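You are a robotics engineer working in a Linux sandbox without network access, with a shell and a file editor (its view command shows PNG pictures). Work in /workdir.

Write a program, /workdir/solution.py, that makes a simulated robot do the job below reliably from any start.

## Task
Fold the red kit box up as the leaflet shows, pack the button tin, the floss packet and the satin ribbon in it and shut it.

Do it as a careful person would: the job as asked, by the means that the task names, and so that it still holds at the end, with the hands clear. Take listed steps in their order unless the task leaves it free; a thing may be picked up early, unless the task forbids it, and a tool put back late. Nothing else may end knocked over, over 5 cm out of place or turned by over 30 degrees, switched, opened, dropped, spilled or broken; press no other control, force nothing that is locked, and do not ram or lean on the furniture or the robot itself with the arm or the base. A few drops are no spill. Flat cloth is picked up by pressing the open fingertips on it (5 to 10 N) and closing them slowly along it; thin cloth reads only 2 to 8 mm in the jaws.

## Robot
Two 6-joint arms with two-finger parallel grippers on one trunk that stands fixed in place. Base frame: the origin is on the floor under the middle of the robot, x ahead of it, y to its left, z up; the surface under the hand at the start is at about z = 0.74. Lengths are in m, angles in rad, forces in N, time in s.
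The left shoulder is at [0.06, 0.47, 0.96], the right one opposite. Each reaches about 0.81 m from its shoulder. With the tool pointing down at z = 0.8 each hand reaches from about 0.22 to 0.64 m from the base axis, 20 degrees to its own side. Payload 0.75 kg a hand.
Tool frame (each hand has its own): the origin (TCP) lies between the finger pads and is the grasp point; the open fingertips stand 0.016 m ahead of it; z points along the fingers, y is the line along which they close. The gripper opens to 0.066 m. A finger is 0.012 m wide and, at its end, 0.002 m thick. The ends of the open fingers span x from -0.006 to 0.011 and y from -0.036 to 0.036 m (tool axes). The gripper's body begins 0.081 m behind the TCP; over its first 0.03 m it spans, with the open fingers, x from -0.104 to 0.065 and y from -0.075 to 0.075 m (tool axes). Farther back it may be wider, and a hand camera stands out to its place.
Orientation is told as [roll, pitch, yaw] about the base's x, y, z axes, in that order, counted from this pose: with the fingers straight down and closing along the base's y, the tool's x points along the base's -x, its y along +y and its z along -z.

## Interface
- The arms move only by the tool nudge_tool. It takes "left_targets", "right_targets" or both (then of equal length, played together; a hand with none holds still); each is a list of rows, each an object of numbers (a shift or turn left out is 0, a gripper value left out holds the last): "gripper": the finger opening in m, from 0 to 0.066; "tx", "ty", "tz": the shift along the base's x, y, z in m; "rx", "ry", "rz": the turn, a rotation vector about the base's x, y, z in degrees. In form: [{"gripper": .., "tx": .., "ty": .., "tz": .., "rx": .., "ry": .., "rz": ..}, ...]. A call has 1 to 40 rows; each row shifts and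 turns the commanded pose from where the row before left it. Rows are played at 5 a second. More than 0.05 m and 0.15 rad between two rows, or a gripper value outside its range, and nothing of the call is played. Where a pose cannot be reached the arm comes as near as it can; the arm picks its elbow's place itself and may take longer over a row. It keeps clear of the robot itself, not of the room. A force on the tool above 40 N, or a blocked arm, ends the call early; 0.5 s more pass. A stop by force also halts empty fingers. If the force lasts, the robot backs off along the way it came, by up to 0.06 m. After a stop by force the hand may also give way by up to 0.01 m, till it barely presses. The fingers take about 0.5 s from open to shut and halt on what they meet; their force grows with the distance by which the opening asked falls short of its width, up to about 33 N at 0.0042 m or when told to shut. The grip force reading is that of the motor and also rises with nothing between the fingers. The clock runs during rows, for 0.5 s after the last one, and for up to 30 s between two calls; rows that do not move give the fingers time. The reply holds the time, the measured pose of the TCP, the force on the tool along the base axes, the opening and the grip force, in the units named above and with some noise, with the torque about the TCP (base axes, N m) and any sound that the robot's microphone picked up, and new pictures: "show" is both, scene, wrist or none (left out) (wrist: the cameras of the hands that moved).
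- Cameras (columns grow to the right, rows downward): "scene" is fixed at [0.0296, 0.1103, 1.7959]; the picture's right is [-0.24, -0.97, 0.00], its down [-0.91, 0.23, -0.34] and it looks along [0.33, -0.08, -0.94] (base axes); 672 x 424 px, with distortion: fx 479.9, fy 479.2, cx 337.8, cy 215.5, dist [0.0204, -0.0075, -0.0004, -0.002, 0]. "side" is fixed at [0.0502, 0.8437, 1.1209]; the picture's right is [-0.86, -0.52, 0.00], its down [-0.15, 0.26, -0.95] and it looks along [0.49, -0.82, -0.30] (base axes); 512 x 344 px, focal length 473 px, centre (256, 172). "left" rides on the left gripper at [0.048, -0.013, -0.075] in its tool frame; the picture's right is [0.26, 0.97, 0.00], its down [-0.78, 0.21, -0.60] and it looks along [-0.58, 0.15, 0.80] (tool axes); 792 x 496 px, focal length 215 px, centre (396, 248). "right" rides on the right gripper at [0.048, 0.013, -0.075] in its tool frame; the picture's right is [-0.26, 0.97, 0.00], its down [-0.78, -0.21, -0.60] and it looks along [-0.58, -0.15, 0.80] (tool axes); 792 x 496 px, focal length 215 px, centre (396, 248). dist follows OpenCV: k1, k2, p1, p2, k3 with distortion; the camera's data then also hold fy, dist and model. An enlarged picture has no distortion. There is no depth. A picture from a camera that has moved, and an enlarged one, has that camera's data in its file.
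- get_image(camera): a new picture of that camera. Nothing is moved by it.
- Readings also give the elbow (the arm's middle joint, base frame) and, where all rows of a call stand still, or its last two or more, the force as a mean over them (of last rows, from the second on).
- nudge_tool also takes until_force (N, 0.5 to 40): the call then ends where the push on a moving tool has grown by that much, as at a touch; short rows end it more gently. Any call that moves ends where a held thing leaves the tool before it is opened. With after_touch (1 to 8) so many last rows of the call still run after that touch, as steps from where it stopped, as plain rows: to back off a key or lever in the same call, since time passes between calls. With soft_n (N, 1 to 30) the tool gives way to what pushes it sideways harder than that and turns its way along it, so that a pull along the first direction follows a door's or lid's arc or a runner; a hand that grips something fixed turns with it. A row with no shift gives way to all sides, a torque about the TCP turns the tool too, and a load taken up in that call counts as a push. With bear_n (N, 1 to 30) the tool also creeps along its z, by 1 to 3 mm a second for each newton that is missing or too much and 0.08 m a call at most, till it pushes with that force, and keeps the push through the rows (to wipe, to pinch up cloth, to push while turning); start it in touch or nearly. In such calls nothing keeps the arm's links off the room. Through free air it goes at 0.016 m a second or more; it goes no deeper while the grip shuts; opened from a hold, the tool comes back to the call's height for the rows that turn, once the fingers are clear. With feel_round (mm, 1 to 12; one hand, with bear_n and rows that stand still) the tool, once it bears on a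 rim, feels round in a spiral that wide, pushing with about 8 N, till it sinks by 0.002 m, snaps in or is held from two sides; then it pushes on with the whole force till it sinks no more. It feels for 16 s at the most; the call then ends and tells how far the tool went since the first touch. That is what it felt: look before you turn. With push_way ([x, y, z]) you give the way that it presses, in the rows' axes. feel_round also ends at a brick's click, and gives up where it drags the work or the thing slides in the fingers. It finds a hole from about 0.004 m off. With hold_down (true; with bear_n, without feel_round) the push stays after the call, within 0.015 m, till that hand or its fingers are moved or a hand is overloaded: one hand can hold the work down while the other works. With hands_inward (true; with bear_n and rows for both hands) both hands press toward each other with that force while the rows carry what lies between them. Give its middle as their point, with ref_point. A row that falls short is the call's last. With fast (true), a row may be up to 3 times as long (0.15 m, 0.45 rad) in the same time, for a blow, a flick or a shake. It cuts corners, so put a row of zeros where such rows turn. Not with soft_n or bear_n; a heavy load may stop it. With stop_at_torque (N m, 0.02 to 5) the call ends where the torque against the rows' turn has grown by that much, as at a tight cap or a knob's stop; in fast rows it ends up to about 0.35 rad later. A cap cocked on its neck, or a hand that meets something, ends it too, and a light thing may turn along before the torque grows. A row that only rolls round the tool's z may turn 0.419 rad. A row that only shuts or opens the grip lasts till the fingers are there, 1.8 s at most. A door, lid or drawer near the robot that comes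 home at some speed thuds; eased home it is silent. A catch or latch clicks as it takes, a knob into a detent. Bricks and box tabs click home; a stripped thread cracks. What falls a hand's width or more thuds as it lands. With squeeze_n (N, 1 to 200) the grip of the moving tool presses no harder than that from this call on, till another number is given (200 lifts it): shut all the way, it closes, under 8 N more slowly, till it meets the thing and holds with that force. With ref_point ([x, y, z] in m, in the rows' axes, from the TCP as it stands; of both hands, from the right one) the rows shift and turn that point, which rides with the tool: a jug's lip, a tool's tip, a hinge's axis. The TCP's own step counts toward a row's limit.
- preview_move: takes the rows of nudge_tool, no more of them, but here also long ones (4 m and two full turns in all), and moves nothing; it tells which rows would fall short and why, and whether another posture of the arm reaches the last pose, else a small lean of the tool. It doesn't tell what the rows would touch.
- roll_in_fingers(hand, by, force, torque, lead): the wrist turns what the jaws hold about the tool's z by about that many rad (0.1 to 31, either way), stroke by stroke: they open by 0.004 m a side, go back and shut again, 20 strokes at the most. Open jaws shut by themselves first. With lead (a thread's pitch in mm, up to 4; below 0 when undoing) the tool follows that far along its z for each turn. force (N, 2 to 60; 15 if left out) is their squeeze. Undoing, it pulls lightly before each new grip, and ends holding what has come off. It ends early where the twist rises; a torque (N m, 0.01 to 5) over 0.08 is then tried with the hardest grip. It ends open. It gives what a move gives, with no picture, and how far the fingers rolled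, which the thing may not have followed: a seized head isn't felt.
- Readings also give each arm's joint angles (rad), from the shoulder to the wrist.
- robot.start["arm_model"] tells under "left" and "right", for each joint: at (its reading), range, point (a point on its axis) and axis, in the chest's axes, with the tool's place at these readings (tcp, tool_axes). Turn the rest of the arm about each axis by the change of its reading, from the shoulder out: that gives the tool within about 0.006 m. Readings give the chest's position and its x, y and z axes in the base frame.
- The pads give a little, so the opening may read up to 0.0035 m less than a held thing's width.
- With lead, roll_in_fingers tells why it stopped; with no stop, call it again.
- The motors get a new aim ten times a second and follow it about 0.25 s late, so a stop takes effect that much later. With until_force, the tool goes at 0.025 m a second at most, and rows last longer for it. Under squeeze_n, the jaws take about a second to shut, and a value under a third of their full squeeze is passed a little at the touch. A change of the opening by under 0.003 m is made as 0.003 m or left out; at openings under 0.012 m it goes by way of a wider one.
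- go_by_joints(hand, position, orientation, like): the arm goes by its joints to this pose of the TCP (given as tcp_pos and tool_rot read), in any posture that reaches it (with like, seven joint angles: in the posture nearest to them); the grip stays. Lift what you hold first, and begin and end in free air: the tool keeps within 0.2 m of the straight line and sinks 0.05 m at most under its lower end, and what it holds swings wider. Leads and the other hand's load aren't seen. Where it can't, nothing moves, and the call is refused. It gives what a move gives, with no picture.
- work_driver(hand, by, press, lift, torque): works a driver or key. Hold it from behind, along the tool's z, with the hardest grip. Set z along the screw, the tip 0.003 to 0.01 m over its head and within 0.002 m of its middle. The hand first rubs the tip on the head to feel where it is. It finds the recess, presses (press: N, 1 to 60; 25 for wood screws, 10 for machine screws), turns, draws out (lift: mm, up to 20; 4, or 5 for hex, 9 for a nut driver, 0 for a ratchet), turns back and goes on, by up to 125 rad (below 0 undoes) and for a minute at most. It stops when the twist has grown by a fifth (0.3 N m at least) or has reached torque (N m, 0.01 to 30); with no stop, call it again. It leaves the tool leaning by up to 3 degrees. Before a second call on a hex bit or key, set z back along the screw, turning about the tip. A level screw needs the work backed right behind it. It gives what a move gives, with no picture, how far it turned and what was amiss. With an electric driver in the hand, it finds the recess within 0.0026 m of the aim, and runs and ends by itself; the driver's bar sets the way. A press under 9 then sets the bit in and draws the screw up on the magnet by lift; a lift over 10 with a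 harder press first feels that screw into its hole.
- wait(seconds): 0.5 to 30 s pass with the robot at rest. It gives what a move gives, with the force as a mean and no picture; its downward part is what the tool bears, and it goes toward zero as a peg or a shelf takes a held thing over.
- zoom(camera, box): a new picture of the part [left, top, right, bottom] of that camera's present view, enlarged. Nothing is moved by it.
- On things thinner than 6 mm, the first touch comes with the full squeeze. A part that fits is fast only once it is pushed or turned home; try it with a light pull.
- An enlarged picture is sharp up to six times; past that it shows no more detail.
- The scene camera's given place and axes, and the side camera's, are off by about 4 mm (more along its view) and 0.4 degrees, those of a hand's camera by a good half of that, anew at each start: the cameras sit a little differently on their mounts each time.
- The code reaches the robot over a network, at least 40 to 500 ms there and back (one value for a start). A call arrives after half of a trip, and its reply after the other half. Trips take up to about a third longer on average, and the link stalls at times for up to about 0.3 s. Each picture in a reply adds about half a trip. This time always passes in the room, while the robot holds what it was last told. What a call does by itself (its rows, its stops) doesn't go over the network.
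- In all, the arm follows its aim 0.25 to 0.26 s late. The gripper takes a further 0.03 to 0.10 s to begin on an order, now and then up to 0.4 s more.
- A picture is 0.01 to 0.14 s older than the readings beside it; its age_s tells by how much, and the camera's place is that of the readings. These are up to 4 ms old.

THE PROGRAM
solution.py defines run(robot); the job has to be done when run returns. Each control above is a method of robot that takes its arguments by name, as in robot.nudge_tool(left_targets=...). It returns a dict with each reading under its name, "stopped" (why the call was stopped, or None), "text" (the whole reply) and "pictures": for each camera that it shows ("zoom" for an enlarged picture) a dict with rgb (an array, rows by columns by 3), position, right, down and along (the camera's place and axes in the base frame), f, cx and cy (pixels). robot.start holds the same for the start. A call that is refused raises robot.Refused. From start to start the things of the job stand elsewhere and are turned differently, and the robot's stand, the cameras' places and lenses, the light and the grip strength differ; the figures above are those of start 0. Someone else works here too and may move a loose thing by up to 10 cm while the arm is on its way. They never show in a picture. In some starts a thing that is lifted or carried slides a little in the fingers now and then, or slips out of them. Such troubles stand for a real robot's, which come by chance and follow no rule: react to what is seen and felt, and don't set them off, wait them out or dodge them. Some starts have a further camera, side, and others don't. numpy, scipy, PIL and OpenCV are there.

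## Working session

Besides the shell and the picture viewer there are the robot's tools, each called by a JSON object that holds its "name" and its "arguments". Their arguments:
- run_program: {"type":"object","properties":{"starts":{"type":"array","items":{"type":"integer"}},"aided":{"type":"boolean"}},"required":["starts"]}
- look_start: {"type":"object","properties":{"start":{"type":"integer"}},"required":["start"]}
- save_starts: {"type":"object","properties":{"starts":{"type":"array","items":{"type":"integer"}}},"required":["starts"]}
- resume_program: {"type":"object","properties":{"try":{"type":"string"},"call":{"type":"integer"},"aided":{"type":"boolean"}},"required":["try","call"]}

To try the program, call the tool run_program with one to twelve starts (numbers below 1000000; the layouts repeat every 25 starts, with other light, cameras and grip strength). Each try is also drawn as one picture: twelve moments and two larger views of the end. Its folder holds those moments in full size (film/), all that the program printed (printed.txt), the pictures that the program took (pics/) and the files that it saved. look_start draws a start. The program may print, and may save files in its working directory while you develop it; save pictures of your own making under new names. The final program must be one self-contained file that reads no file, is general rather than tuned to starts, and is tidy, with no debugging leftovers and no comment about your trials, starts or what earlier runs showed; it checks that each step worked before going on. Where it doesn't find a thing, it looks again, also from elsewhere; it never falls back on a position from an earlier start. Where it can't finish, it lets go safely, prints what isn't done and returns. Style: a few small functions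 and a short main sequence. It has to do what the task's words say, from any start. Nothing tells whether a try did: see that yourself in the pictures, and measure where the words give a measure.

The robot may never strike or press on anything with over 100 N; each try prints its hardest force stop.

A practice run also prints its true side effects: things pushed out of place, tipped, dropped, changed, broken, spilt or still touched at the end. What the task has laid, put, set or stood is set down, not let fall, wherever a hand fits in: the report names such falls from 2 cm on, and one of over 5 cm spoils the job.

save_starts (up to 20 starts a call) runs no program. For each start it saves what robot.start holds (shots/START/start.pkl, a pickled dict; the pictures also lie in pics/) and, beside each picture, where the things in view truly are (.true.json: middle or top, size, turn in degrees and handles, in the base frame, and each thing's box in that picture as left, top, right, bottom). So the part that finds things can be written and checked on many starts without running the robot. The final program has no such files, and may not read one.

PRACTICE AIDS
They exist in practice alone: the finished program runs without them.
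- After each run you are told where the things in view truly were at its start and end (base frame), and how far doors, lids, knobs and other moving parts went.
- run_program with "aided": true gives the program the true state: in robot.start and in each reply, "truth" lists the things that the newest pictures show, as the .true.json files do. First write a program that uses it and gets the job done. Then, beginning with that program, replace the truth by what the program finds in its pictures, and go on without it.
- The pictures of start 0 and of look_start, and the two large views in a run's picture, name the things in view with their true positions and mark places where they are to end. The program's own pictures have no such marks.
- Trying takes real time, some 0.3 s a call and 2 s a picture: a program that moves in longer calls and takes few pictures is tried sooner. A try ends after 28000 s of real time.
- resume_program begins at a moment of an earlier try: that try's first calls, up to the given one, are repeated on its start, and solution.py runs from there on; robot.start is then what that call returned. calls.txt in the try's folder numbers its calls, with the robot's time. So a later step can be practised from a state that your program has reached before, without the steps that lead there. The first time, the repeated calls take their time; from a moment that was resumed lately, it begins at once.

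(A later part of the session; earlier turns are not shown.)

{"name": "run_program", "arguments": {"starts": [70,71,76,78,79,80,81,82,83,84,85,86], "aided": true}}

```text
start 70: the program ran to its end; ended at 1286 s after 428 calls; force stops 0; side effects: none; picture: runs/067_start70/film.png
truly, at the start (base frame, m): red kit box middle [0.449, 0.012, 0.741], turned -10.0 degrees; button tin middle [0.516, 0.443, 0.749], turned 37.0 degrees; red kit box inside top [0.449, 0.014, 0.742], turned -10.0 degrees; floss packet middle [0.701, 0.288, 0.749], turned 72.0 degrees; satin ribbon middle [0.43, -0.344, 0.749], turned 40.0 degrees; red kit box left lid wing middle [0.389, 0.247, 0.741], turned to 0.0 degrees (shut 90.0, open 0.0); red kit box left back ear middle [0.362, 0.139, 0.741], turned to 0.0 degrees (shut 90.0, open 0.0); red kit box left front ear middle [0.326, -0.08, 0.741], turned to -0.0 degrees (shut 90.0, open 0.0); red kit box lid middle [0.485, 0.227, 0.741], turned to 0.0 degrees (shut 90.0, open 0.0); red kit box wall top middle [0.426, -0.125, 0.741], turned to -0.0 degrees (shut 90.0, open 0.0); red kit box inner wall middle [0.422, -0.152, 0.741], turned to -0.0 degrees (shut 90.0, open 0.0); red kit box back wall middle [0.468, 0.122, 0.741], turned to -0.0 degrees (shut 90.0, open 0.0); red kit box front wall middle [0.431, -0.097, 0.741], turned to -0.0 degrees (shut 90.0, open 0.0); red kit box left side middle [0.344, 0.03, 0.741], turned to -0.0 degrees (shut 90.0, open 0.0); red kit box lid flap middle [0.503, 0.329, 0.741], turned to 0.0 degrees (shut 90.0, open 0.0); red kit box right lid wing middle [0.583, 0.215, 0.741], turned to 0.0 degrees (shut 90.0, open 0.0)
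truly, at the end (base frame, m): red kit box middle [0.397, -0.007, 0.741], turned -2.0 degrees; button tin middle [0.427, 0.02, 0.751], turned 88.0 degrees; red kit box inside top [0.397, -0.006, 0.742], turned -2.0 degrees; floss packet middle [0.37, 0.017, 0.751], turned 88.0 degrees; satin ribbon middle [0.41, -0.046, 0.751], turned 130.0 degrees; corner post middle [0.42, -0.8, 0.793], turned -90.0 degrees; red kit box wall top middle [0.394, -0.089, 0.793], turned to 91.2 degrees (shut 90.0, open 0.0); red kit box left front ear middle [0.342, -0.087, 0.767], turned to 89.6 degrees (shut 90.0, open 0.0)
truly, parts that move: red kit box left lid wing turns from 90 (shut) to 0 (open) degrees: 0 at the start, 0 to 159.5 on the way, 94.9 at the end; red kit box left back ear turns from 90 (shut) to 0 (open) degrees: 0 at the start, -26.2 to 164.7 on the way, 97.2 at the end; red kit box left front ear turns from 90 (shut) to 0 (open) degrees: -0 at the start, -26.3 to 133.3 on the way, 89.6 at the end; red kit box lid turns from 90 (shut) to 0 (open) degrees: 0 at the start, -1.1 to 92.4 on the way, 92.4 at the end; red kit box wall top turns from 90 (shut) to 0 (open) degrees: -0 at the start, -0.1 to 92.7 on the way, 91.2 at the end; red kit box inner wall turns from 90 (shut) to 0 (open) degrees: -0 at the start, -0.1 to 128.9 on the way, 88 at the end; red kit box back wall turns from 90 (shut) to 0 (open) degrees: -0 at the start, -0.5 to 90.6 on the way, 88.5 at the end; red kit box front wall turns from 90 (shut) to 0 (open) degrees: -0 at the start, -0 to 90.5 on the way, 89.5 at the end

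start 71: the program ran to its end; ended at 1197 s after 420 calls; force stops 0; side effects: none; picture: runs/067_start71/film.png
truly, at the start (base frame, m): red kit box middle [0.414, 0.131, 0.741], turned -176.0 degrees; button tin middle [0.502, 0.416, 0.749], turned -117.0 degrees; red kit box inside top [0.414, 0.13, 0.742], turned -176.0 degrees; floss packet middle [0.432, 0.32, 0.751], turned 22.0 degrees; satin ribbon middle [0.606, -0.411, 0.749], turned 109.0 degrees; red kit box wall top middle [0.404, 0.27, 0.741], turned to -0.0 degrees (shut 90.0, open 0.0); red kit box front wall middle [0.406, 0.242, 0.741], turned to -0.0 degrees (shut 90.0, open 0.0); red kit box inner wall middle [0.401, 0.298, 0.741], turned to -0.0 degrees (shut 90.0, open 0.0); red kit box right front ear middle [0.299, 0.234, 0.741], turned to -0.0 degrees (shut 90.0, open 0.0); red kit box left front ear middle [0.512, 0.251, 0.741], turned to -0.0 degrees (shut 90.0, open 0.0); red kit box right side middle [0.307, 0.123, 0.741], turned to -0.0 degrees (shut 90.0, open 0.0); red kit box left side middle [0.521, 0.139, 0.741], turned to 0.0 degrees (shut 90.0, open 0.0); red kit box right lid wing middle [0.333, -0.097, 0.741], turned to 0.0 degrees (shut 90.0, open 0.0); red kit box right back ear middle [0.316, 0.013, 0.741], turned to 0.0 degrees (shut 90.0, open 0.0); red kit box back wall middle [0.423, 0.021, 0.741], turned to -0.0 degrees (shut 90.0, open 0.0); red kit box lid middle [0.431, -0.086, 0.741], turned to 0.0 degrees (shut 90.0, open 0.0)
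truly, at the end (base frame, m): red kit box middle [0.399, 0.004, 0.741], turned -179.0 degrees; button tin middle [0.428, 0.037, 0.751], turned -89.0 degrees; red kit box inside top [0.399, 0.003, 0.742], turned -179.0 degrees; floss packet middle [0.369, 0.02, 0.751], turned -89.0 degrees; satin ribbon middle [0.413, -0.039, 0.751], turned 22.0 degrees; corner post middle [0.37, -0.85, 0.793], turned -90.0 degrees
truly, parts that move: red kit box wall top turns from 90 (shut) to 0 (open) degrees: -0 at the start, -0 to 109.9 on the way, 94.9 at the end; red kit box front wall turns from 90 (shut) to 0 (open) degrees: -0 at the start, -0 to 90.5 on the way, 89.5 at the end; red kit box inner wall turns from 90 (shut) to 0 (open) degrees: -0 at the start, -0.1 to 99.7 on the way, 84.3 at the end; red kit box right front ear turns from 90 (shut) to 0 (open) degrees: -0 at the start, -27.7 to 133.1 on the way, 89.6 at the end; red kit box left front ear turns from 90 (shut) to 0 (open) degrees: -0 at the start, -7.4 to 131.9 on the way, 89.6 at the end; red kit box right side turns from 90 (shut) to 0 (open) degrees: -0 at the start, -0 to 149.3 on the way, 89.6 at the end; red kit box left side turns from 90 (shut) to 0 (open) degrees: 0 at the start, 0 to 141.3 on the way, 89.6 at the end; red kit box right lid wing turns from 90 (shut) to 0 (open) degrees: 0 at the start, 0 to 158.5 on the way, 94.2 at the end

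start 76: the program ran to its end; ended at 1150 s after 414 calls; force stops 0; side effects: none; picture: runs/067_start76/film.png
truly, at the start (base frame, m): red kit box middle [0.461, 0.03, 0.741], turned -174.0 degrees; button tin middle [0.603, 0.357, 0.749], turned 53.0 degrees; red kit box inside top [0.461, 0.029, 0.742], turned -174.0 degrees; floss packet middle [0.401, 0.294, 0.749], turned -65.0 degrees; satin ribbon middle [0.402, -0.429, 0.749], turned -56.0 degrees; red kit box inner wall middle [0.444, 0.196, 0.741], turned to -0.0 degrees (shut 90.0, open 0.0); red kit box wall top middle [0.447, 0.169, 0.741], turned to -0.0 degrees (shut 90.0, open 0.0); red kit box front wall middle [0.45, 0.14, 0.741], turned to -0.0 degrees (shut 90.0, open 0.0); red kit box right front ear middle [0.343, 0.13, 0.741], turned to -0.0 degrees (shut 90.0, open 0.0); red kit box left front ear middle [0.556, 0.152, 0.741], turned to -0.0 degrees (shut 90.0, open 0.0); red kit box right side middle [0.355, 0.019, 0.741], turned to -0.0 degrees (shut 90.0, open 0.0); red kit box right back ear middle [0.367, -0.09, 0.741], turned to 0.0 degrees (shut 90.0, open 0.0); red kit box left side middle [0.568, 0.041, 0.741], turned to -0.0 degrees (shut 90.0, open 0.0); red kit box right lid wing middle [0.387, -0.2, 0.741], turned to 0.0 degrees (shut 90.0, open 0.0); red kit box back wall middle [0.473, -0.08, 0.741], turned to -0.0 degrees (shut 90.0, open 0.0); red kit box lid middle [0.484, -0.186, 0.741], turned to 0.0 degrees (shut 90.0, open 0.0)
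truly, at the end (base frame, m): red kit box middle [0.405, -0.002, 0.741], turned -180.0 degrees; button tin middle [0.432, 0.028, 0.751], turned 92.0 degrees; red kit box inside top [0.405, -0.004, 0.742], turned -180.0 degrees; floss packet middle [0.372, 0.019, 0.751], turned 90.0 degrees; satin ribbon middle [0.422, -0.042, 0.751], turned 34.0 degrees; red kit box wall top middle [0.405, 0.08, 0.793], turned to 91.1 degrees (shut 90.0, open 0.0); red kit box right front ear middle [0.353, 0.08, 0.767], turned to 89.6 degrees (shut 90.0, open 0.0)
truly, parts that move: red kit box inner wall turns from 90 (shut) to 0 (open) degrees: -0 at the start, -0.1 to 124.6 on the way, 88.1 at the end; red kit box wall top turns from 90 (shut) to 0 (open) degrees: -0 at the start, -0.1 to 92.6 on the way, 91.1 at the end; red kit box front wall turns from 90 (shut) to 0 (open) degrees: -0 at the start, -0 to 90.5 on the way, 89.5 at the end; red kit box right front ear turns from 90 (shut) to 0 (open) degrees: -0 at the start, -24.6 to 133.4 on the way, 89.6 at the end; red kit box left front ear turns from 90 (shut) to 0 (open) degrees: -0 at the start, -8.3 to 131.9 on the way, 89.6 at the end; red kit box right side turns from 90 (shut) to 0 (open) degrees: -0 at the start, -0 to 147.8 on the way, 89.3 at the end; red kit box right back ear turns from 90 (shut) to 0 (open) degrees: 0 at the start, -24.5 to 164.3 on the way, 96.9 at the end; red kit box left side turns from 90 (shut) to 0 (open) degrees: -0 at the start, -0 to 141.7 on the way, 89.3 at the end

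start 78: the program ran to its end; ended at 1470 s after 462 calls; force stops 0; side effects: none; picture: runs/067_start78/film.png
truly, at the start (base frame, m): red kit box middle [0.502, 0.2, 0.741], turned 161.0 degrees; button tin middle [0.6, 0.382, 0.751], turned 104.0 degrees; red kit box inside top [0.501, 0.199, 0.742], turned 161.0 degrees; floss packet middle [0.718, 0.428, 0.749], turned -29.0 degrees; satin ribbon middle [0.455, -0.302, 0.749], turned -123.0 degrees; red kit box right front ear middle [0.437, 0.34, 0.741], turned to -0.0 degrees (shut 90.0, open 0.0); red kit box right side middle [0.4, 0.235, 0.741], turned to -0.0 degrees (shut 90.0, open 0.0); red kit box front wall middle [0.537, 0.305, 0.741], turned to -0.0 degrees (shut 90.0, open 0.0); red kit box wall top middle [0.547, 0.332, 0.741], turned to -0.0 degrees (shut 90.0, open 0.0); red kit box inner wall middle [0.556, 0.358, 0.741], turned to -0.0 degrees (shut 90.0, open 0.0); red kit box right lid wing middle [0.337, 0.022, 0.741], turned to 0.0 degrees (shut 90.0, open 0.0); red kit box left front ear middle [0.639, 0.271, 0.741], turned to -0.0 degrees (shut 90.0, open 0.0); red kit box right back ear middle [0.365, 0.131, 0.741], turned to 0.0 degrees (shut 90.0, open 0.0); red kit box lid flap middle [0.398, -0.103, 0.741], turned to 0.0 degrees (shut 90.0, open 0.0); red kit box lid middle [0.431, -0.006, 0.741], turned to 0.0 degrees (shut 90.0, open 0.0); red kit box left side middle [0.603, 0.166, 0.741], turned to 0.0 degrees (shut 90.0, open 0.0)
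truly, at the end (base frame, m): red kit box middle [0.396, 0.008, 0.741], turned -179.0 degrees; button tin middle [0.422, 0.038, 0.751], turned 91.0 degrees; red kit box inside top [0.396, 0.007, 0.742], turned -179.0 degrees; floss packet middle [0.363, 0.032, 0.751], turned -89.0 degrees; satin ribbon middle [0.416, -0.033, 0.751], turned 147.0 degrees; corner post middle [0.42, -0.8, 0.793], turned -90.0 degrees; red kit box wall top middle [0.395, 0.091, 0.793], turned to 93.5 degrees (shut 90.0, open 0.0); red kit box right front ear middle [0.343, 0.09, 0.767], turned to 89.6 degrees (shut 90.0, open 0.0)
truly, parts that move: red kit box right front ear turns from 90 (shut) to 0 (open) degrees: -0 at the start, -24.9 to 133.4 on the way, 89.6 at the end; red kit box right side turns from 90 (shut) to 0 (open) degrees: -0 at the start, -0 to 147.9 on the way, 90.2 at the end; red kit box front wall turns from 90 (shut) to 0 (open) degrees: -0 at the start, -0 to 90.5 on the way, 89.5 at the end; red kit box wall top turns from 90 (shut) to 0 (open) degrees: -0 at the start, -0 to 122.4 on the way, 93.5 at the end; red kit box inner wall turns from 90 (shut) to 0 (open) degrees: -0 at the start, -0.1 to 135.3 on the way, 85.7 at the end; red kit box right lid wing turns from 90 (shut) to 0 (open) degrees: 0 at the start, 0 to 159.2 on the way, 94.6 at the end; red kit box left front ear turns from 90 (shut) to 0 (open) degrees: -0 at the start, -5.6 to 132.3 on the way, 89.6 at the end; red kit box right back ear turns from 90 (shut) to 0 (open) degrees: 0 at the start, -24.8 to 166.4 on the way, 97.9 at the end

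start 79: the program ran to its end; ended at 1248 s after 422 calls; force stops 0; side effects: none; picture: runs/067_start79/film.png
truly, at the start (base frame, m): red kit box middle [0.46, 0.158, 0.741], turned 160.0 degrees; button tin middle [0.624, 0.293, 0.75], turned 162.0 degrees; red kit box inside top [0.46, 0.156, 0.742], turned 160.0 degrees; floss packet middle [0.367, 0.383, 0.749], turned 165.0 degrees; satin ribbon middle [0.441, -0.322, 0.749], turned 167.0 degrees; red kit box lid middle [0.384, -0.047, 0.741], turned to 0.0 degrees (shut 90.0, open 0.0); red kit box right lid wing middle [0.291, -0.016, 0.741], turned to 0.0 degrees (shut 90.0, open 0.0); red kit box lid flap middle [0.348, -0.143, 0.741], turned to 0.0 degrees (shut 90.0, open 0.0); red kit box back wall middle [0.421, 0.054, 0.741], turned to -0.0 degrees (shut 90.0, open 0.0); red kit box right back ear middle [0.322, 0.092, 0.741], turned to 0.0 degrees (shut 90.0, open 0.0); red kit box left lid wing middle [0.475, -0.084, 0.741], turned to 0.0 degrees (shut 90.0, open 0.0); red kit box right front ear middle [0.399, 0.299, 0.741], turned to -0.0 degrees (shut 90.0, open 0.0); red kit box left back ear middle [0.522, 0.017, 0.741], turned to 0.0 degrees (shut 90.0, open 0.0); red kit box wall top middle [0.508, 0.288, 0.741], turned to 0.0 degrees (shut 90.0, open 0.0); red kit box inner wall middle [0.518, 0.314, 0.741], turned to 0.0 degrees (shut 90.0, open 0.0); red kit box front wall middle [0.499, 0.261, 0.741], turned to -0.0 degrees (shut 90.0, open 0.0)
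truly, at the end (base frame, m): red kit box middle [0.403, 0.004, 0.741], turned -179.0 degrees; button tin middle [0.43, 0.035, 0.751], turned -89.0 degrees; red kit box inside top [0.403, 0.002, 0.742], turned -179.0 degrees; floss packet middle [0.372, 0.026, 0.751], turned 91.0 degrees; satin ribbon middle [0.419, -0.04, 0.751], turned 77.0 degrees; corner post middle [0.37, -0.85, 0.793], turned -90.0 degrees; red kit box wall top middle [0.402, 0.086, 0.793], turned to 94.8 degrees (shut 90.0, open 0.0); red kit box right front ear middle [0.35, 0.086, 0.767], turned to 89.6 degrees (shut 90.0, open 0.0)
truly, parts that move: red kit box lid turns from 90 (shut) to 0 (open) degrees: 0 at the start, -1 to 93.2 on the way, 93.2 at the end; red kit box right lid wing turns from 90 (shut) to 0 (open) degrees: 0 at the start, 0 to 158.6 on the way, 94.3 at the end; red kit box lid flap turns from 90 (shut) to 0 (open) degrees: 0 at the start, 0 to 125 on the way, 86.8 at the end; red kit box back wall turns from 90 (shut) to 0 (open) degrees: -0 at the start, -0.4 to 90.6 on the way, 88.4 at the end; red kit box right back ear turns from 90 (shut) to 0 (open) degrees: 0 at the start, -27.7 to 166 on the way, 96.3 at the end; red kit box left lid wing turns from 90 (shut) to 0 (open) degrees: 0 at the start, 0 to 150.3 on the way, 89.1 at the end; red kit box right front ear turns from 90 (shut) to 0 (open) degrees: -0 at the start, -27.7 to 132.8 on the way, 89.6 at the end; red kit box left back ear turns from 90 (shut) to 0 (open) degrees: 0 at the start, -11 to 165 on the way, 96.2 at the end

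start 80: the program ran to its end; ended at 1210 s after 411 calls; force stops 0; side effects: none; picture: runs/067_start80/film.png
truly, at the start (base frame, m): red kit box middle [0.452, 0.09, 0.741], turned 4.0 degrees; button tin middle [0.322, 0.495, 0.749], turned 65.0 degrees; red kit box inside top [0.452, 0.091, 0.742], turned 4.0 degrees; floss packet middle [0.47, 0.531, 0.749], turned 169.0 degrees; satin ribbon middle [0.466, -0.221, 0.749], turned 75.0 degrees; red kit box lid flap middle [0.428, 0.41, 0.741], turned to 0.0 degrees (shut 90.0, open 0.0); red kit box left side middle [0.346, 0.082, 0.741], turned to -0.0 degrees (shut 90.0, open 0.0); red kit box left front ear middle [0.354, -0.029, 0.741], turned to -0.0 degrees (shut 90.0, open 0.0); red kit box lid middle [0.436, 0.307, 0.741], turned to 0.0 degrees (shut 90.0, open 0.0); red kit box left lid wing middle [0.338, 0.304, 0.741], turned to 0.0 degrees (shut 90.0, open 0.0); red kit box left back ear middle [0.338, 0.192, 0.741], turned to 0.0 degrees (shut 90.0, open 0.0); red kit box right lid wing middle [0.534, 0.318, 0.741], turned to 0.0 degrees (shut 90.0, open 0.0); red kit box front wall middle [0.461, -0.02, 0.741], turned to -0.0 degrees (shut 90.0, open 0.0); red kit box wall top middle [0.463, -0.048, 0.741], turned to -0.0 degrees (shut 90.0, open 0.0); red kit box inner wall middle [0.465, -0.076, 0.741], turned to -0.0 degrees (shut 90.0, open 0.0); red kit box back wall middle [0.444, 0.201, 0.741], turned to -0.0 degrees (shut 90.0, open 0.0)
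truly, at the end (base frame, m): red kit box middle [0.392, 0.008, 0.741], turned -1.0 degrees; button tin middle [0.419, 0.041, 0.751], turned 88.0 degrees; red kit box inside top [0.392, 0.01, 0.742], turned -1.0 degrees; floss packet middle [0.364, 0.036, 0.751], turned 87.0 degrees; satin ribbon middle [0.406, -0.035, 0.751], turned 164.0 degrees; corner post middle [0.32, -0.75, 0.793], turned -90.0 degrees; corner post middle [0.32, -0.81, 0.793], turned -90.0 degrees; door panel middle [0.436, -0.775, 0.793], turned -90.0 degrees; red kit box left back ear middle [0.34, 0.088, 0.767], turned to 97.3 degrees (shut 90.0, open 0.0); corner post middle [0.32, -0.87, 0.793], turned -90.0 degrees
truly, parts that move: red kit box lid flap turns from 90 (shut) to 0 (open) degrees: 0 at the start, 0 to 126 on the way, 87 at the end; red kit box left side turns from 90 (shut) to 0 (open) degrees: -0 at the start, -0 to 149.4 on the way, 89.7 at the end; red kit box left front ear turns from 90 (shut) to 0 (open) degrees: -0 at the start, -27.7 to 133.5 on the way, 89.6 at the end; red kit box lid turns from 90 (shut) to 0 (open) degrees: 0 at the start, -1.1 to 93 on the way, 93 at the end; red kit box left lid wing turns from 90 (shut) to 0 (open) degrees: 0 at the start, 0 to 160.7 on the way, 95.6 at the end; red kit box left back ear turns from 90 (shut) to 0 (open) degrees: 0 at the start, -27.7 to 166.1 on the way, 97.3 at the end; red kit box right lid wing turns from 90 (shut) to 0 (open) degrees: 0 at the start, 0 to 150.7 on the way, 89.3 at the end; red kit box front wall turns from 90 (shut) to 0 (open) degrees: -0 at the start, -0 to 90.5 on the way, 89.5 at the end

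start 81: the program ran to its end; ended at 1277 s after 422 calls; force stops 0; side effects: none; picture: runs/067_start81/film.png
truly, at the start (base frame, m): red kit box middle [0.443, -0.066, 0.741], turned 5.0 degrees; button tin middle [0.654, 0.322, 0.749], turned 73.0 degrees; red kit box inside top [0.442, -0.065, 0.742], turned 5.0 degrees; floss packet middle [0.349, 0.343, 0.749], turned 29.0 degrees; satin ribbon middle [0.47, -0.402, 0.749], turned 156.0 degrees; red kit box wall top middle [0.454, -0.205, 0.741], turned to -0.0 degrees (shut 90.0, open 0.0); red kit box front wall middle [0.452, -0.177, 0.741], turned to -0.0 degrees (shut 90.0, open 0.0); red kit box inner wall middle [0.457, -0.233, 0.741], turned to -0.0 degrees (shut 90.0, open 0.0); red kit box left front ear middle [0.346, -0.187, 0.741], turned to -0.0 degrees (shut 90.0, open 0.0); red kit box left side middle [0.336, -0.075, 0.741], turned to -0.0 degrees (shut 90.0, open 0.0); red kit box right front ear middle [0.558, -0.168, 0.741], turned to -0.0 degrees (shut 90.0, open 0.0); red kit box left lid wing middle [0.326, 0.146, 0.741], turned to 0.0 degrees (shut 90.0, open 0.0); red kit box lid middle [0.424, 0.151, 0.741], turned to 0.0 degrees (shut 90.0, open 0.0); red kit box right side middle [0.549, -0.057, 0.741], turned to -0.0 degrees (shut 90.0, open 0.0); red kit box lid flap middle [0.416, 0.253, 0.741], turned to 0.0 degrees (shut 90.0, open 0.0); red kit box right lid wing middle [0.522, 0.163, 0.741], turned to 0.0 degrees (shut 90.0, open 0.0)
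truly, at the end (base frame, m): red kit box middle [0.397, -0.002, 0.741], turned -1.0 degrees; button tin middle [0.427, 0.027, 0.751], turned 89.0 degrees; red kit box inside top [0.397, -0.001, 0.742], turned -1.0 degrees; floss packet middle [0.368, 0.022, 0.751], turned -91.0 degrees; satin ribbon middle [0.413, -0.036, 0.751], turned -117.0 degrees; red kit box wall top middle [0.396, -0.084, 0.793], turned to 95.0 degrees (shut 90.0, open 0.0); red kit box left front ear middle [0.344, -0.084, 0.767], turned to 89.6 degrees (shut 90.0, open 0.0)
truly, parts that move: red kit box wall top turns from 90 (shut) to 0 (open) degrees: -0 at the start, -0 to 110 on the way, 95 at the end; red kit box front wall turns from 90 (shut) to 0 (open) degrees: -0 at the start, -0 to 90.5 on the way, 89.5 at the end; red kit box inner wall turns from 90 (shut) to 0 (open) degrees: -0 at the start, -0.1 to 105.6 on the way, 84.2 at the end; red kit box left front ear turns from 90 (shut) to 0 (open) degrees: -0 at the start, -24.1 to 134.3 on the way, 89.6 at the end; red kit box left side turns from 90 (shut) to 0 (open) degrees: -0 at the start, -0 to 147.6 on the way, 89.9 at the end; red kit box right front ear turns from 90 (shut) to 0 (open) degrees: -0 at the start, -4.9 to 133.4 on the way, 89.6 at the end; red kit box left lid wing turns from 90 (shut) to 0 (open) degrees: 0 at the start, 0 to 159.7 on the way, 95 at the end; red kit box lid turns from 90 (shut) to 0 (open) degrees: 0 at the start, -1 to 93.2 on the way, 93.2 at the end

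start 82: the program ran to its end; ended at 1143 s after 407 calls; force stops 0; side effects: none; picture: runs/067_start82/film.png
truly, at the start (base frame, m): red kit box middle [0.459, 0.079, 0.741], turned -176.0 degrees; button tin middle [0.623, 0.314, 0.749], turned -178.0 degrees; red kit box inside top [0.459, 0.078, 0.742], turned -176.0 degrees; floss packet middle [0.489, 0.352, 0.749], turned -9.0 degrees; satin ribbon middle [0.565, -0.452, 0.749], turned 145.0 degrees; red kit box right back ear middle [0.361, -0.038, 0.741], turned to 0.0 degrees (shut 90.0, open 0.0); red kit box right lid wing middle [0.378, -0.149, 0.741], turned to 0.0 degrees (shut 90.0, open 0.0); red kit box back wall middle [0.467, -0.031, 0.741], turned to -0.0 degrees (shut 90.0, open 0.0); red kit box lid middle [0.475, -0.138, 0.741], turned to 0.0 degrees (shut 90.0, open 0.0); red kit box right side middle [0.352, 0.071, 0.741], turned to -0.0 degrees (shut 90.0, open 0.0); red kit box right front ear middle [0.344, 0.182, 0.741], turned to -0.0 degrees (shut 90.0, open 0.0); red kit box wall top middle [0.448, 0.218, 0.741], turned to -0.0 degrees (shut 90.0, open 0.0); red kit box inner wall middle [0.446, 0.246, 0.741], turned to -0.0 degrees (shut 90.0, open 0.0); red kit box front wall middle [0.45, 0.19, 0.741], turned to -0.0 degrees (shut 90.0, open 0.0); red kit box lid flap middle [0.483, -0.24, 0.741], turned to 0.0 degrees (shut 90.0, open 0.0); red kit box left lid wing middle [0.573, -0.134, 0.741], turned to 0.0 degrees (shut 90.0, open 0.0)
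truly, at the end (base frame, m): red kit box middle [0.401, 0.01, 0.741], turned -178.0 degrees; button tin middle [0.425, 0.044, 0.751], turned -89.0 degrees; red kit box inside top [0.401, 0.008, 0.742], turned -178.0 degrees; floss packet middle [0.37, 0.03, 0.751], turned -88.0 degrees; satin ribbon middle [0.419, -0.033, 0.751], turned 50.0 degrees; red kit box wall top middle [0.398, 0.092, 0.793], turned to 94.0 degrees (shut 90.0, open 0.0); red kit box right front ear middle [0.346, 0.09, 0.767], turned to 89.6 degrees (shut 90.0, open 0.0)
truly, parts that move: red kit box right back ear turns from 90 (shut) to 0 (open) degrees: 0 at the start, -27.7 to 164.8 on the way, 96.8 at the end; red kit box right lid wing turns from 90 (shut) to 0 (open) degrees: 0 at the start, 0 to 158.6 on the way, 94.2 at the end; red kit box back wall turns from 90 (shut) to 0 (open) degrees: -0 at the start, -0.7 to 90.6 on the way, 88.4 at the end; red kit box lid turns from 90 (shut) to 0 (open) degrees: 0 at the start, -1.1 to 93.2 on the way, 93.2 at the end; red kit box right side turns from 90 (shut) to 0 (open) degrees: -0 at the start, -0 to 149.6 on the way, 90 at the end; red kit box right front ear turns from 90 (shut) to 0 (open) degrees: -0 at the start, -27.7 to 134.9 on the way, 89.6 at the end; red kit box wall top turns from 90 (shut) to 0 (open) degrees: -0 at the start, -0 to 109.2 on the way, 94 at the end; red kit box inner wall turns from 90 (shut) to 0 (open) degrees: -0 at the start, -0.1 to 106.6 on the way, 85.2 at the end

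start 83: the program ran to its end; ended at 1351 s after 420 calls; force stops 0; side effects: none; picture: runs/067_start83/film.png
truly, at the start (base frame, m): red kit box middle [0.357, 0.119, 0.741], turned -40.0 degrees; button tin middle [0.32, 0.353, 0.749], turned 16.0 degrees; red kit box inside top [0.358, 0.12, 0.742], turned -40.0 degrees; floss packet middle [0.385, 0.513, 0.749], turned -75.0 degrees; satin ribbon middle [0.573, -0.221, 0.749], turned 169.0 degrees; red kit box front wall middle [0.286, 0.034, 0.741], turned to -0.0 degrees (shut 90.0, open 0.0); red kit box wall top middle [0.268, 0.013, 0.741], turned to -0.0 degrees (shut 90.0, open 0.0); red kit box inner wall middle [0.25, -0.009, 0.741], turned to -0.0 degrees (shut 90.0, open 0.0); red kit box right front ear middle [0.367, -0.035, 0.741], turned to -0.0 degrees (shut 90.0, open 0.0); red kit box left front ear middle [0.204, 0.102, 0.741], turned to -0.0 degrees (shut 90.0, open 0.0); red kit box right side middle [0.439, 0.05, 0.741], turned to -0.0 degrees (shut 90.0, open 0.0); red kit box left side middle [0.275, 0.188, 0.741], turned to -0.0 degrees (shut 90.0, open 0.0); red kit box back wall middle [0.428, 0.204, 0.741], turned to -0.0 degrees (shut 90.0, open 0.0); red kit box left lid wing middle [0.425, 0.352, 0.741], turned to 0.0 degrees (shut 90.0, open 0.0); red kit box right back ear middle [0.51, 0.134, 0.741], turned to 0.0 degrees (shut 90.0, open 0.0); red kit box left back ear middle [0.346, 0.272, 0.741], turned to 0.0 degrees (shut 90.0, open 0.0)
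truly, at the end (base frame, m): red kit box middle [0.397, -0.008, 0.741], turned -3.0 degrees; button tin middle [0.427, 0.019, 0.751], turned 88.0 degrees; red kit box inside top [0.397, -0.007, 0.742], turned -3.0 degrees; floss packet middle [0.373, 0.005, 0.751], turned -92.0 degrees; satin ribbon middle [0.409, -0.053, 0.751], turned -102.0 degrees; corner post middle [0.32, -0.75, 0.793], turned -90.0 degrees; corner post middle [0.32, -0.81, 0.793], turned -90.0 degrees; red kit box wall top middle [0.393, -0.091, 0.793], turned to 88.7 degrees (shut 90.0, open 0.0); red kit box left front ear middle [0.341, -0.088, 0.767], turned to 89.6 degrees (shut 90.0, open 0.0); corner post middle [0.32, -0.87, 0.793], turned -90.0 degrees
truly, parts that move: red kit box front wall turns from 90 (shut) to 0 (open) degrees: -0 at the start, -0 to 90.5 on the way, 89.5 at the end; red kit box wall top turns from 90 (shut) to 0 (open) degrees: -0 at the start, -0.1 to 90.3 on the way, 88.7 at the end; red kit box inner wall turns from 90 (shut) to 0 (open) degrees: -0 at the start, -0.1 to 127.9 on the way, 90.5 at the end; red kit box right front ear turns from 90 (shut) to 0 (open) degrees: -0 at the start, -9 to 132.8 on the way, 89.6 at the end; red kit box left front ear turns from 90 (shut) to 0 (open) degrees: -0 at the start, -24.4 to 132.5 on the way, 89.6 at the end; red kit box right side turns from 90 (shut) to 0 (open) degrees: -0 at the start, -0 to 142.1 on the way, 89.2 at the end; red kit box left side turns from 90 (shut) to 0 (open) degrees: -0 at the start, -0 to 147.7 on the way, 89.2 at the end; red kit box back wall turns from 90 (shut) to 0 (open) degrees: -0 at the start, -0.5 to 90.6 on the way, 88.5 at the end

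start 84: the program ran to its end; ended at 1194 s after 431 calls; force stops 0; side effects: none; picture: runs/067_start84/film.png
truly, at the start (base frame, m): red kit box middle [0.436, -0.056, 0.741], turned 11.0 degrees; button tin middle [0.652, 0.386, 0.749], turned 138.0 degrees; red kit box inside top [0.435, -0.055, 0.742], turned 11.0 degrees; floss packet middle [0.439, 0.378, 0.749], turned 170.0 degrees; satin ribbon middle [0.473, -0.321, 0.749], turned -15.0 degrees; red kit box left side middle [0.33, -0.075, 0.741], turned to 0.0 degrees (shut 90.0, open 0.0); red kit box lid flap middle [0.377, 0.259, 0.741], turned to 0.0 degrees (shut 90.0, open 0.0); red kit box lid middle [0.396, 0.158, 0.741], turned to 0.0 degrees (shut 90.0, open 0.0); red kit box left back ear middle [0.31, 0.033, 0.741], turned to 0.0 degrees (shut 90.0, open 0.0); red kit box left lid wing middle [0.298, 0.144, 0.741], turned to 0.0 degrees (shut 90.0, open 0.0); red kit box left front ear middle [0.351, -0.185, 0.741], turned to -0.0 degrees (shut 90.0, open 0.0); red kit box back wall middle [0.415, 0.053, 0.741], turned to -0.0 degrees (shut 90.0, open 0.0); red kit box right lid wing middle [0.491, 0.18, 0.741], turned to 0.0 degrees (shut 90.0, open 0.0); red kit box front wall middle [0.456, -0.165, 0.741], turned to -0.0 degrees (shut 90.0, open 0.0); red kit box wall top middle [0.461, -0.193, 0.741], turned to -0.0 degrees (shut 90.0, open 0.0); red kit box inner wall middle [0.466, -0.22, 0.741], turned to -0.0 degrees (shut 90.0, open 0.0)
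truly, at the end (base frame, m): red kit box middle [0.406, -0.007, 0.741], turned -1.0 degrees; button tin middle [0.438, 0.026, 0.751], turned 88.0 degrees; red kit box inside top [0.406, -0.006, 0.742], turned -1.0 degrees; floss packet middle [0.375, 0.013, 0.751], turned -91.0 degrees; satin ribbon middle [0.42, -0.052, 0.751], turned 75.0 degrees; red kit box wall top middle [0.404, -0.089, 0.793], turned to 92.3 degrees (shut 90.0, open 0.0); red kit box left front ear middle [0.352, -0.088, 0.767], turned to 89.6 degrees (shut 90.0, open 0.0)
truly, parts that move: red kit box left side turns from 90 (shut) to 0 (open) degrees: 0 at the start, 0 to 150 on the way, 89.4 at the end; red kit box lid flap turns from 90 (shut) to 0 (open) degrees: 0 at the start, 0 to 124.2 on the way, 88.1 at the end; red kit box lid turns from 90 (shut) to 0 (open) degrees: 0 at the start, -1.1 to 91.9 on the way, 91.9 at the end; red kit box left back ear turns from 90 (shut) to 0 (open) degrees: 0 at the start, -27.7 to 162.7 on the way, 95.9 at the end; red kit box left lid wing turns from 90 (shut) to 0 (open) degrees: 0 at the start, 0 to 157.5 on the way, 93.5 at the end; red kit box left front ear turns from 90 (shut) to 0 (open) degrees: -0 at the start, -27.7 to 132.7 on the way, 89.6 at the end; red kit box back wall turns from 90 (shut) to 0 (open) degrees: -0 at the start, -0.6 to 90.6 on the way, 88.3 at the end; red kit box right lid wing turns from 90 (shut) to 0 (open) degrees: 0 at the start, 0 to 152.3 on the way, 90.2 at the end

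start 85: the program ran to its end; ended at 1594 s after 512 calls; force stops 0; side effects: none; picture: runs/067_start85/film.png
truly, at the start (base frame, m): red kit box middle [0.483, 0.045, 0.741], turned -174.0 degrees; button tin middle [0.686, 0.218, 0.749], turned -99.0 degrees; red kit box inside top [0.483, 0.044, 0.742], turned -174.0 degrees; floss packet middle [0.6, 0.321, 0.749], turned -133.0 degrees; satin ribbon middle [0.487, -0.374, 0.749], turned -15.0 degrees; red kit box right front ear middle [0.364, 0.144, 0.741], turned to -0.0 degrees (shut 90.0, open 0.0); red kit box inner wall middle [0.464, 0.211, 0.741], turned to -0.0 degrees (shut 90.0, open 0.0); red kit box wall top middle [0.467, 0.184, 0.741], turned to -0.0 degrees (shut 90.0, open 0.0); red kit box front wall middle [0.47, 0.155, 0.741], turned to -0.0 degrees (shut 90.0, open 0.0); red kit box right back ear middle [0.389, -0.076, 0.741], turned to 0.0 degrees (shut 90.0, open 0.0); red kit box right side middle [0.376, 0.033, 0.741], turned to -0.0 degrees (shut 90.0, open 0.0); red kit box right lid wing middle [0.41, -0.186, 0.741], turned to 0.0 degrees (shut 90.0, open 0.0); red kit box left front ear middle [0.576, 0.168, 0.741], turned to -0.0 degrees (shut 90.0, open 0.0); red kit box back wall middle [0.495, -0.065, 0.741], turned to -0.0 degrees (shut 90.0, open 0.0); red kit box lid middle [0.507, -0.171, 0.741], turned to 0.0 degrees (shut 90.0, open 0.0); red kit box left side middle [0.589, 0.057, 0.741], turned to -0.0 degrees (shut 90.0, open 0.0)
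truly, at the end (base frame, m): red kit box middle [0.396, 0.001, 0.741], turned -179.0 degrees; button tin middle [0.42, 0.035, 0.751], turned -89.0 degrees; red kit box inside top [0.396, -0.001, 0.742], turned -179.0 degrees; floss packet middle [0.365, 0.023, 0.751], turned -88.0 degrees; satin ribbon middle [0.417, -0.039, 0.751], turned 75.0 degrees; red kit box right back ear middle [0.343, -0.079, 0.767], turned to 97.3 degrees (shut 90.0, open 0.0)
truly, parts that move: red kit box right front ear turns from 90 (shut) to 0 (open) degrees: -0 at the start, -23.7 to 131.7 on the way, 89.6 at the end; red kit box inner wall turns from 90 (shut) to 0 (open) degrees: -0 at the start, -0.1 to 91.9 on the way, 83.2 at the end; red kit box wall top turns from 90 (shut) to 0 (open) degrees: -0 at the start, -0 to 110.8 on the way, 96 at the end; red kit box front wall turns from 90 (shut) to 0 (open) degrees: -0 at the start, -0 to 90.5 on the way, 89.5 at the end; red kit box right back ear turns from 90 (shut) to 0 (open) degrees: 0 at the start, -23.6 to 165.9 on the way, 97.3 at the end; red kit box right side turns from 90 (shut) to 0 (open) degrees: -0 at the start, -0 to 147.5 on the way, 89.8 at the end; red kit box right lid wing turns from 90 (shut) to 0 (open) degrees: 0 at the start, 0 to 158.5 on the way, 94.3 at the end; red kit box left front ear turns from 90 (shut) to 0 (open) degrees: -0 at the start, -5.4 to 131.7 on the way, 89.6 at the end

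start 86: the program ran to its end; ended at 1248 s after 410 calls; force stops 0; side effects: none; picture: runs/067_start86/film.png
truly, at the start (base frame, m): red kit box middle [0.436, 0.205, 0.741], turned 169.0 degrees; button tin middle [0.302, 0.509, 0.749], turned -132.0 degrees; red kit box inside top [0.435, 0.204, 0.742], turned 169.0 degrees; floss packet middle [0.311, 0.43, 0.749], turned 3.0 degrees; satin ribbon middle [0.435, -0.315, 0.749], turned -163.0 degrees; red kit box right lid wing middle [0.296, 0.007, 0.741], turned to 0.0 degrees (shut 90.0, open 0.0); red kit box right back ear middle [0.309, 0.118, 0.741], turned to 0.0 degrees (shut 90.0, open 0.0); red kit box lid middle [0.393, -0.008, 0.741], turned to 0.0 degrees (shut 90.0, open 0.0); red kit box back wall middle [0.414, 0.097, 0.741], turned to -0.0 degrees (shut 90.0, open 0.0); red kit box lid flap middle [0.372, -0.109, 0.741], turned to 0.0 degrees (shut 90.0, open 0.0); red kit box right side middle [0.331, 0.226, 0.741], turned to -0.0 degrees (shut 90.0, open 0.0); red kit box left lid wing middle [0.488, -0.031, 0.741], turned to 0.0 degrees (shut 90.0, open 0.0); red kit box left back ear middle [0.519, 0.076, 0.741], turned to 0.0 degrees (shut 90.0, open 0.0); red kit box right front ear middle [0.353, 0.335, 0.741], turned to -0.0 degrees (shut 90.0, open 0.0); red kit box inner wall middle [0.468, 0.369, 0.741], turned to -0.0 degrees (shut 90.0, open 0.0); red kit box wall top middle [0.463, 0.341, 0.741], turned to -0.0 degrees (shut 90.0, open 0.0)
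truly, at the end (base frame, m): red kit box middle [0.403, 0.005, 0.741], turned -179.0 degrees; button tin middle [0.428, 0.036, 0.751], turned -88.0 degrees; red kit box inside top [0.403, 0.004, 0.742], turned -179.0 degrees; floss packet middle [0.372, 0.024, 0.751], turned 92.0 degrees; satin ribbon middle [0.419, -0.036, 0.751], turned 109.0 degrees; corner post middle [0.32, -0.75, 0.793], turned -90.0 degrees; corner post middle [0.32, -0.81, 0.793], turned -90.0 degrees; door panel middle [0.436, -0.775, 0.793], turned -90.0 degrees; corner post middle [0.32, -0.87, 0.793], turned -90.0 degrees; window panel middle [0.544, -0.775, 0.793], turned -90.0 degrees; red kit box wall top middle [0.401, 0.088, 0.793], turned to 90.2 degrees (shut 90.0, open 0.0); red kit box right front ear middle [0.349, 0.087, 0.767], turned to 89.6 degrees (shut 90.0, open 0.0)
truly, parts that move: red kit box right lid wing turns from 90 (shut) to 0 (open) degrees: 0 at the start, 0 to 159.3 on the way, 94.8 at the end; red kit box right back ear turns from 90 (shut) to 0 (open) degrees: 0 at the start, -23.8 to 164 on the way, 95.6 at the end; red kit box lid turns from 90 (shut) to 0 (open) degrees: 0 at the start, -1 to 91.9 on the way, 91.9 at the end; red kit box back wall turns from 90 (shut) to 0 (open) degrees: -0 at the start, -0.4 to 90.6 on the way, 88.3 at the end; red kit box lid flap turns from 90 (shut) to 0 (open) degrees: 0 at the start, 0 to 126.2 on the way, 88 at the end; red kit box right side turns from 90 (shut) to 0 (open) degrees: -0 at the start, -0 to 147.6 on the way, 89.4 at the end; red kit box left lid wing turns from 90 (shut) to 0 (open) degrees: 0 at the start, 0 to 148.9 on the way, 88.2 at the end; red kit box left back ear turns from 90 (shut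) to 0 (open) degrees: 0 at the start, -7.3 to 163.1 on the way, 95.5 at the end
```

```bash
cd /workdir; for d in runs/067*; do echo "## $d"; grep -h "Trouble\|!! stop\|GAVE\|^END\|Error" $d/printed.txt | cut -c1-170; done
```

```text
## runs/067_start70
  #327 !! stopped in row 6 (left hand): the held thing left the tool; the commanded pose is now the measured one  fly<carry_to<put
Trouble: stopped in row 6 (left hand): the held thing left the tool; the commanded pose is now the measured one
END (399,-2,-1.4) front=90 rim=91 inner=179 back=33 lid=92 flap=88 fs=90 ffe=90 fbe=98 fw=89 ns=90 nfe=90 nbe=98 nw=95 t=1286
## runs/067_start71
END (401,0,0.6) front=90 rim=95 inner=179 back=33 lid=93 flap=87 fs=90 ffe=90 fbe=98 fw=92 ns=90 nfe=90 nbe=97 nw=94 t=1197
## runs/067_start76
END (400,4,0.7) front=90 rim=91 inner=179 back=32 lid=92 flap=88 fs=89 ffe=90 fbe=98 fw=90 ns=89 nfe=90 nbe=97 nw=93 t=1150
## runs/067_start78
  #208 !! stopped in row 12 (left hand): the held thing left the tool; the commanded pose is now the measured one  pinch_hem<lock_front_wall<steps
END (400,6,0.7) front=90 rim=94 inner=179 back=33 lid=93 flap=87 fs=90 ffe=90 fbe=98 fw=89 ns=90 nfe=90 nbe=99 nw=95 t=1468
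## runs/067_start79
END (400,2,0.6) front=90 rim=95 inner=179 back=33 lid=93 flap=87 fs=90 ffe=90 fbe=98 fw=89 ns=90 nfe=90 nbe=98 nw=94 t=1247
## runs/067_start80
END (393,8,-0.9) front=90 rim=96 inner=179 back=34 lid=93 flap=87 fs=90 ffe=90 fbe=98 fw=89 ns=90 nfe=90 nbe=97 nw=96 t=1210
## runs/067_start81
END (400,-4,-1.0) front=90 rim=95 inner=179 back=34 lid=93 flap=87 fs=90 ffe=90 fbe=97 fw=92 ns=90 nfe=90 nbe=98 nw=95 t=1276
## runs/067_start82
END (399,7,1.0) front=90 rim=94 inner=179 back=34 lid=93 flap=87 fs=90 ffe=90 fbe=99 fw=92 ns=90 nfe=90 nbe=98 nw=94 t=1143
## runs/067_start83
END (396,-6,-2.1) front=90 rim=89 inner=179 back=34 lid=92 flap=88 fs=89 ffe=90 fbe=98 fw=89 ns=89 nfe=90 nbe=97 nw=91 t=1350
## runs/067_start84
END (400,-5,-0.6) front=90 rim=92 inner=179 back=34 lid=92 flap=88 fs=89 ffe=90 fbe=98 fw=90 ns=89 nfe=90 nbe=96 nw=94 t=1194
## runs/067_start85
Trouble: the flap doesn't come up
END (392,-4,0.8) front=90 rim=96 inner=179 back=34 lid=93 flap=87 fs=90 ffe=90 fbe=98 fw=90 ns=90 nfe=90 nbe=97 nw=94 t=1593
## runs/067_start86
END (402,2,1.1) front=90 rim=90 inner=179 back=34 lid=92 flap=88 fs=89 ffe=90 fbe=96 fw=88 ns=89 nfe=90 nbe=97 nw=95 t=1247
```

```bash
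cd /workdir; diff -r src /tmp/w/src_067 && echo same; ls src; cat src/[a-y]_*.py > solution.py; wc solution.py; python3 -m pyflakes solution.py 2>&1 | head; awk 'length>120' solution.py | wc -l; python3 -c "import ast;ast.parse(open('solution.py').read())"; grep -n -i -E "open\(|truth|aided|debug|trial|start [0-9]|imwrite|pickle|\.save" solution.py
```

```text
same
a_geom.py
b_arm.py
c_box.py
d_vision.py
e_job.py
f_fold.py
g_pack.py
h_shut.py
y_main.py
 1662  9014 70501 solution.py
python3.13: No module named pyflakes
0
571:    trials = product(*(range(*crease_range(name), 4 * len(creases)) for name in creases))
572:    ranked = sorted(trials, key=lambda angles: -likeness(view, box.folded(dict(zip(creases, angles)))))
614:    trials = []
623:            trials.append((score / outline.sum(), shifted(box, [*shift, yaw])))
624:    score, box = max(trials, key=lambda trial: trial[0])
```

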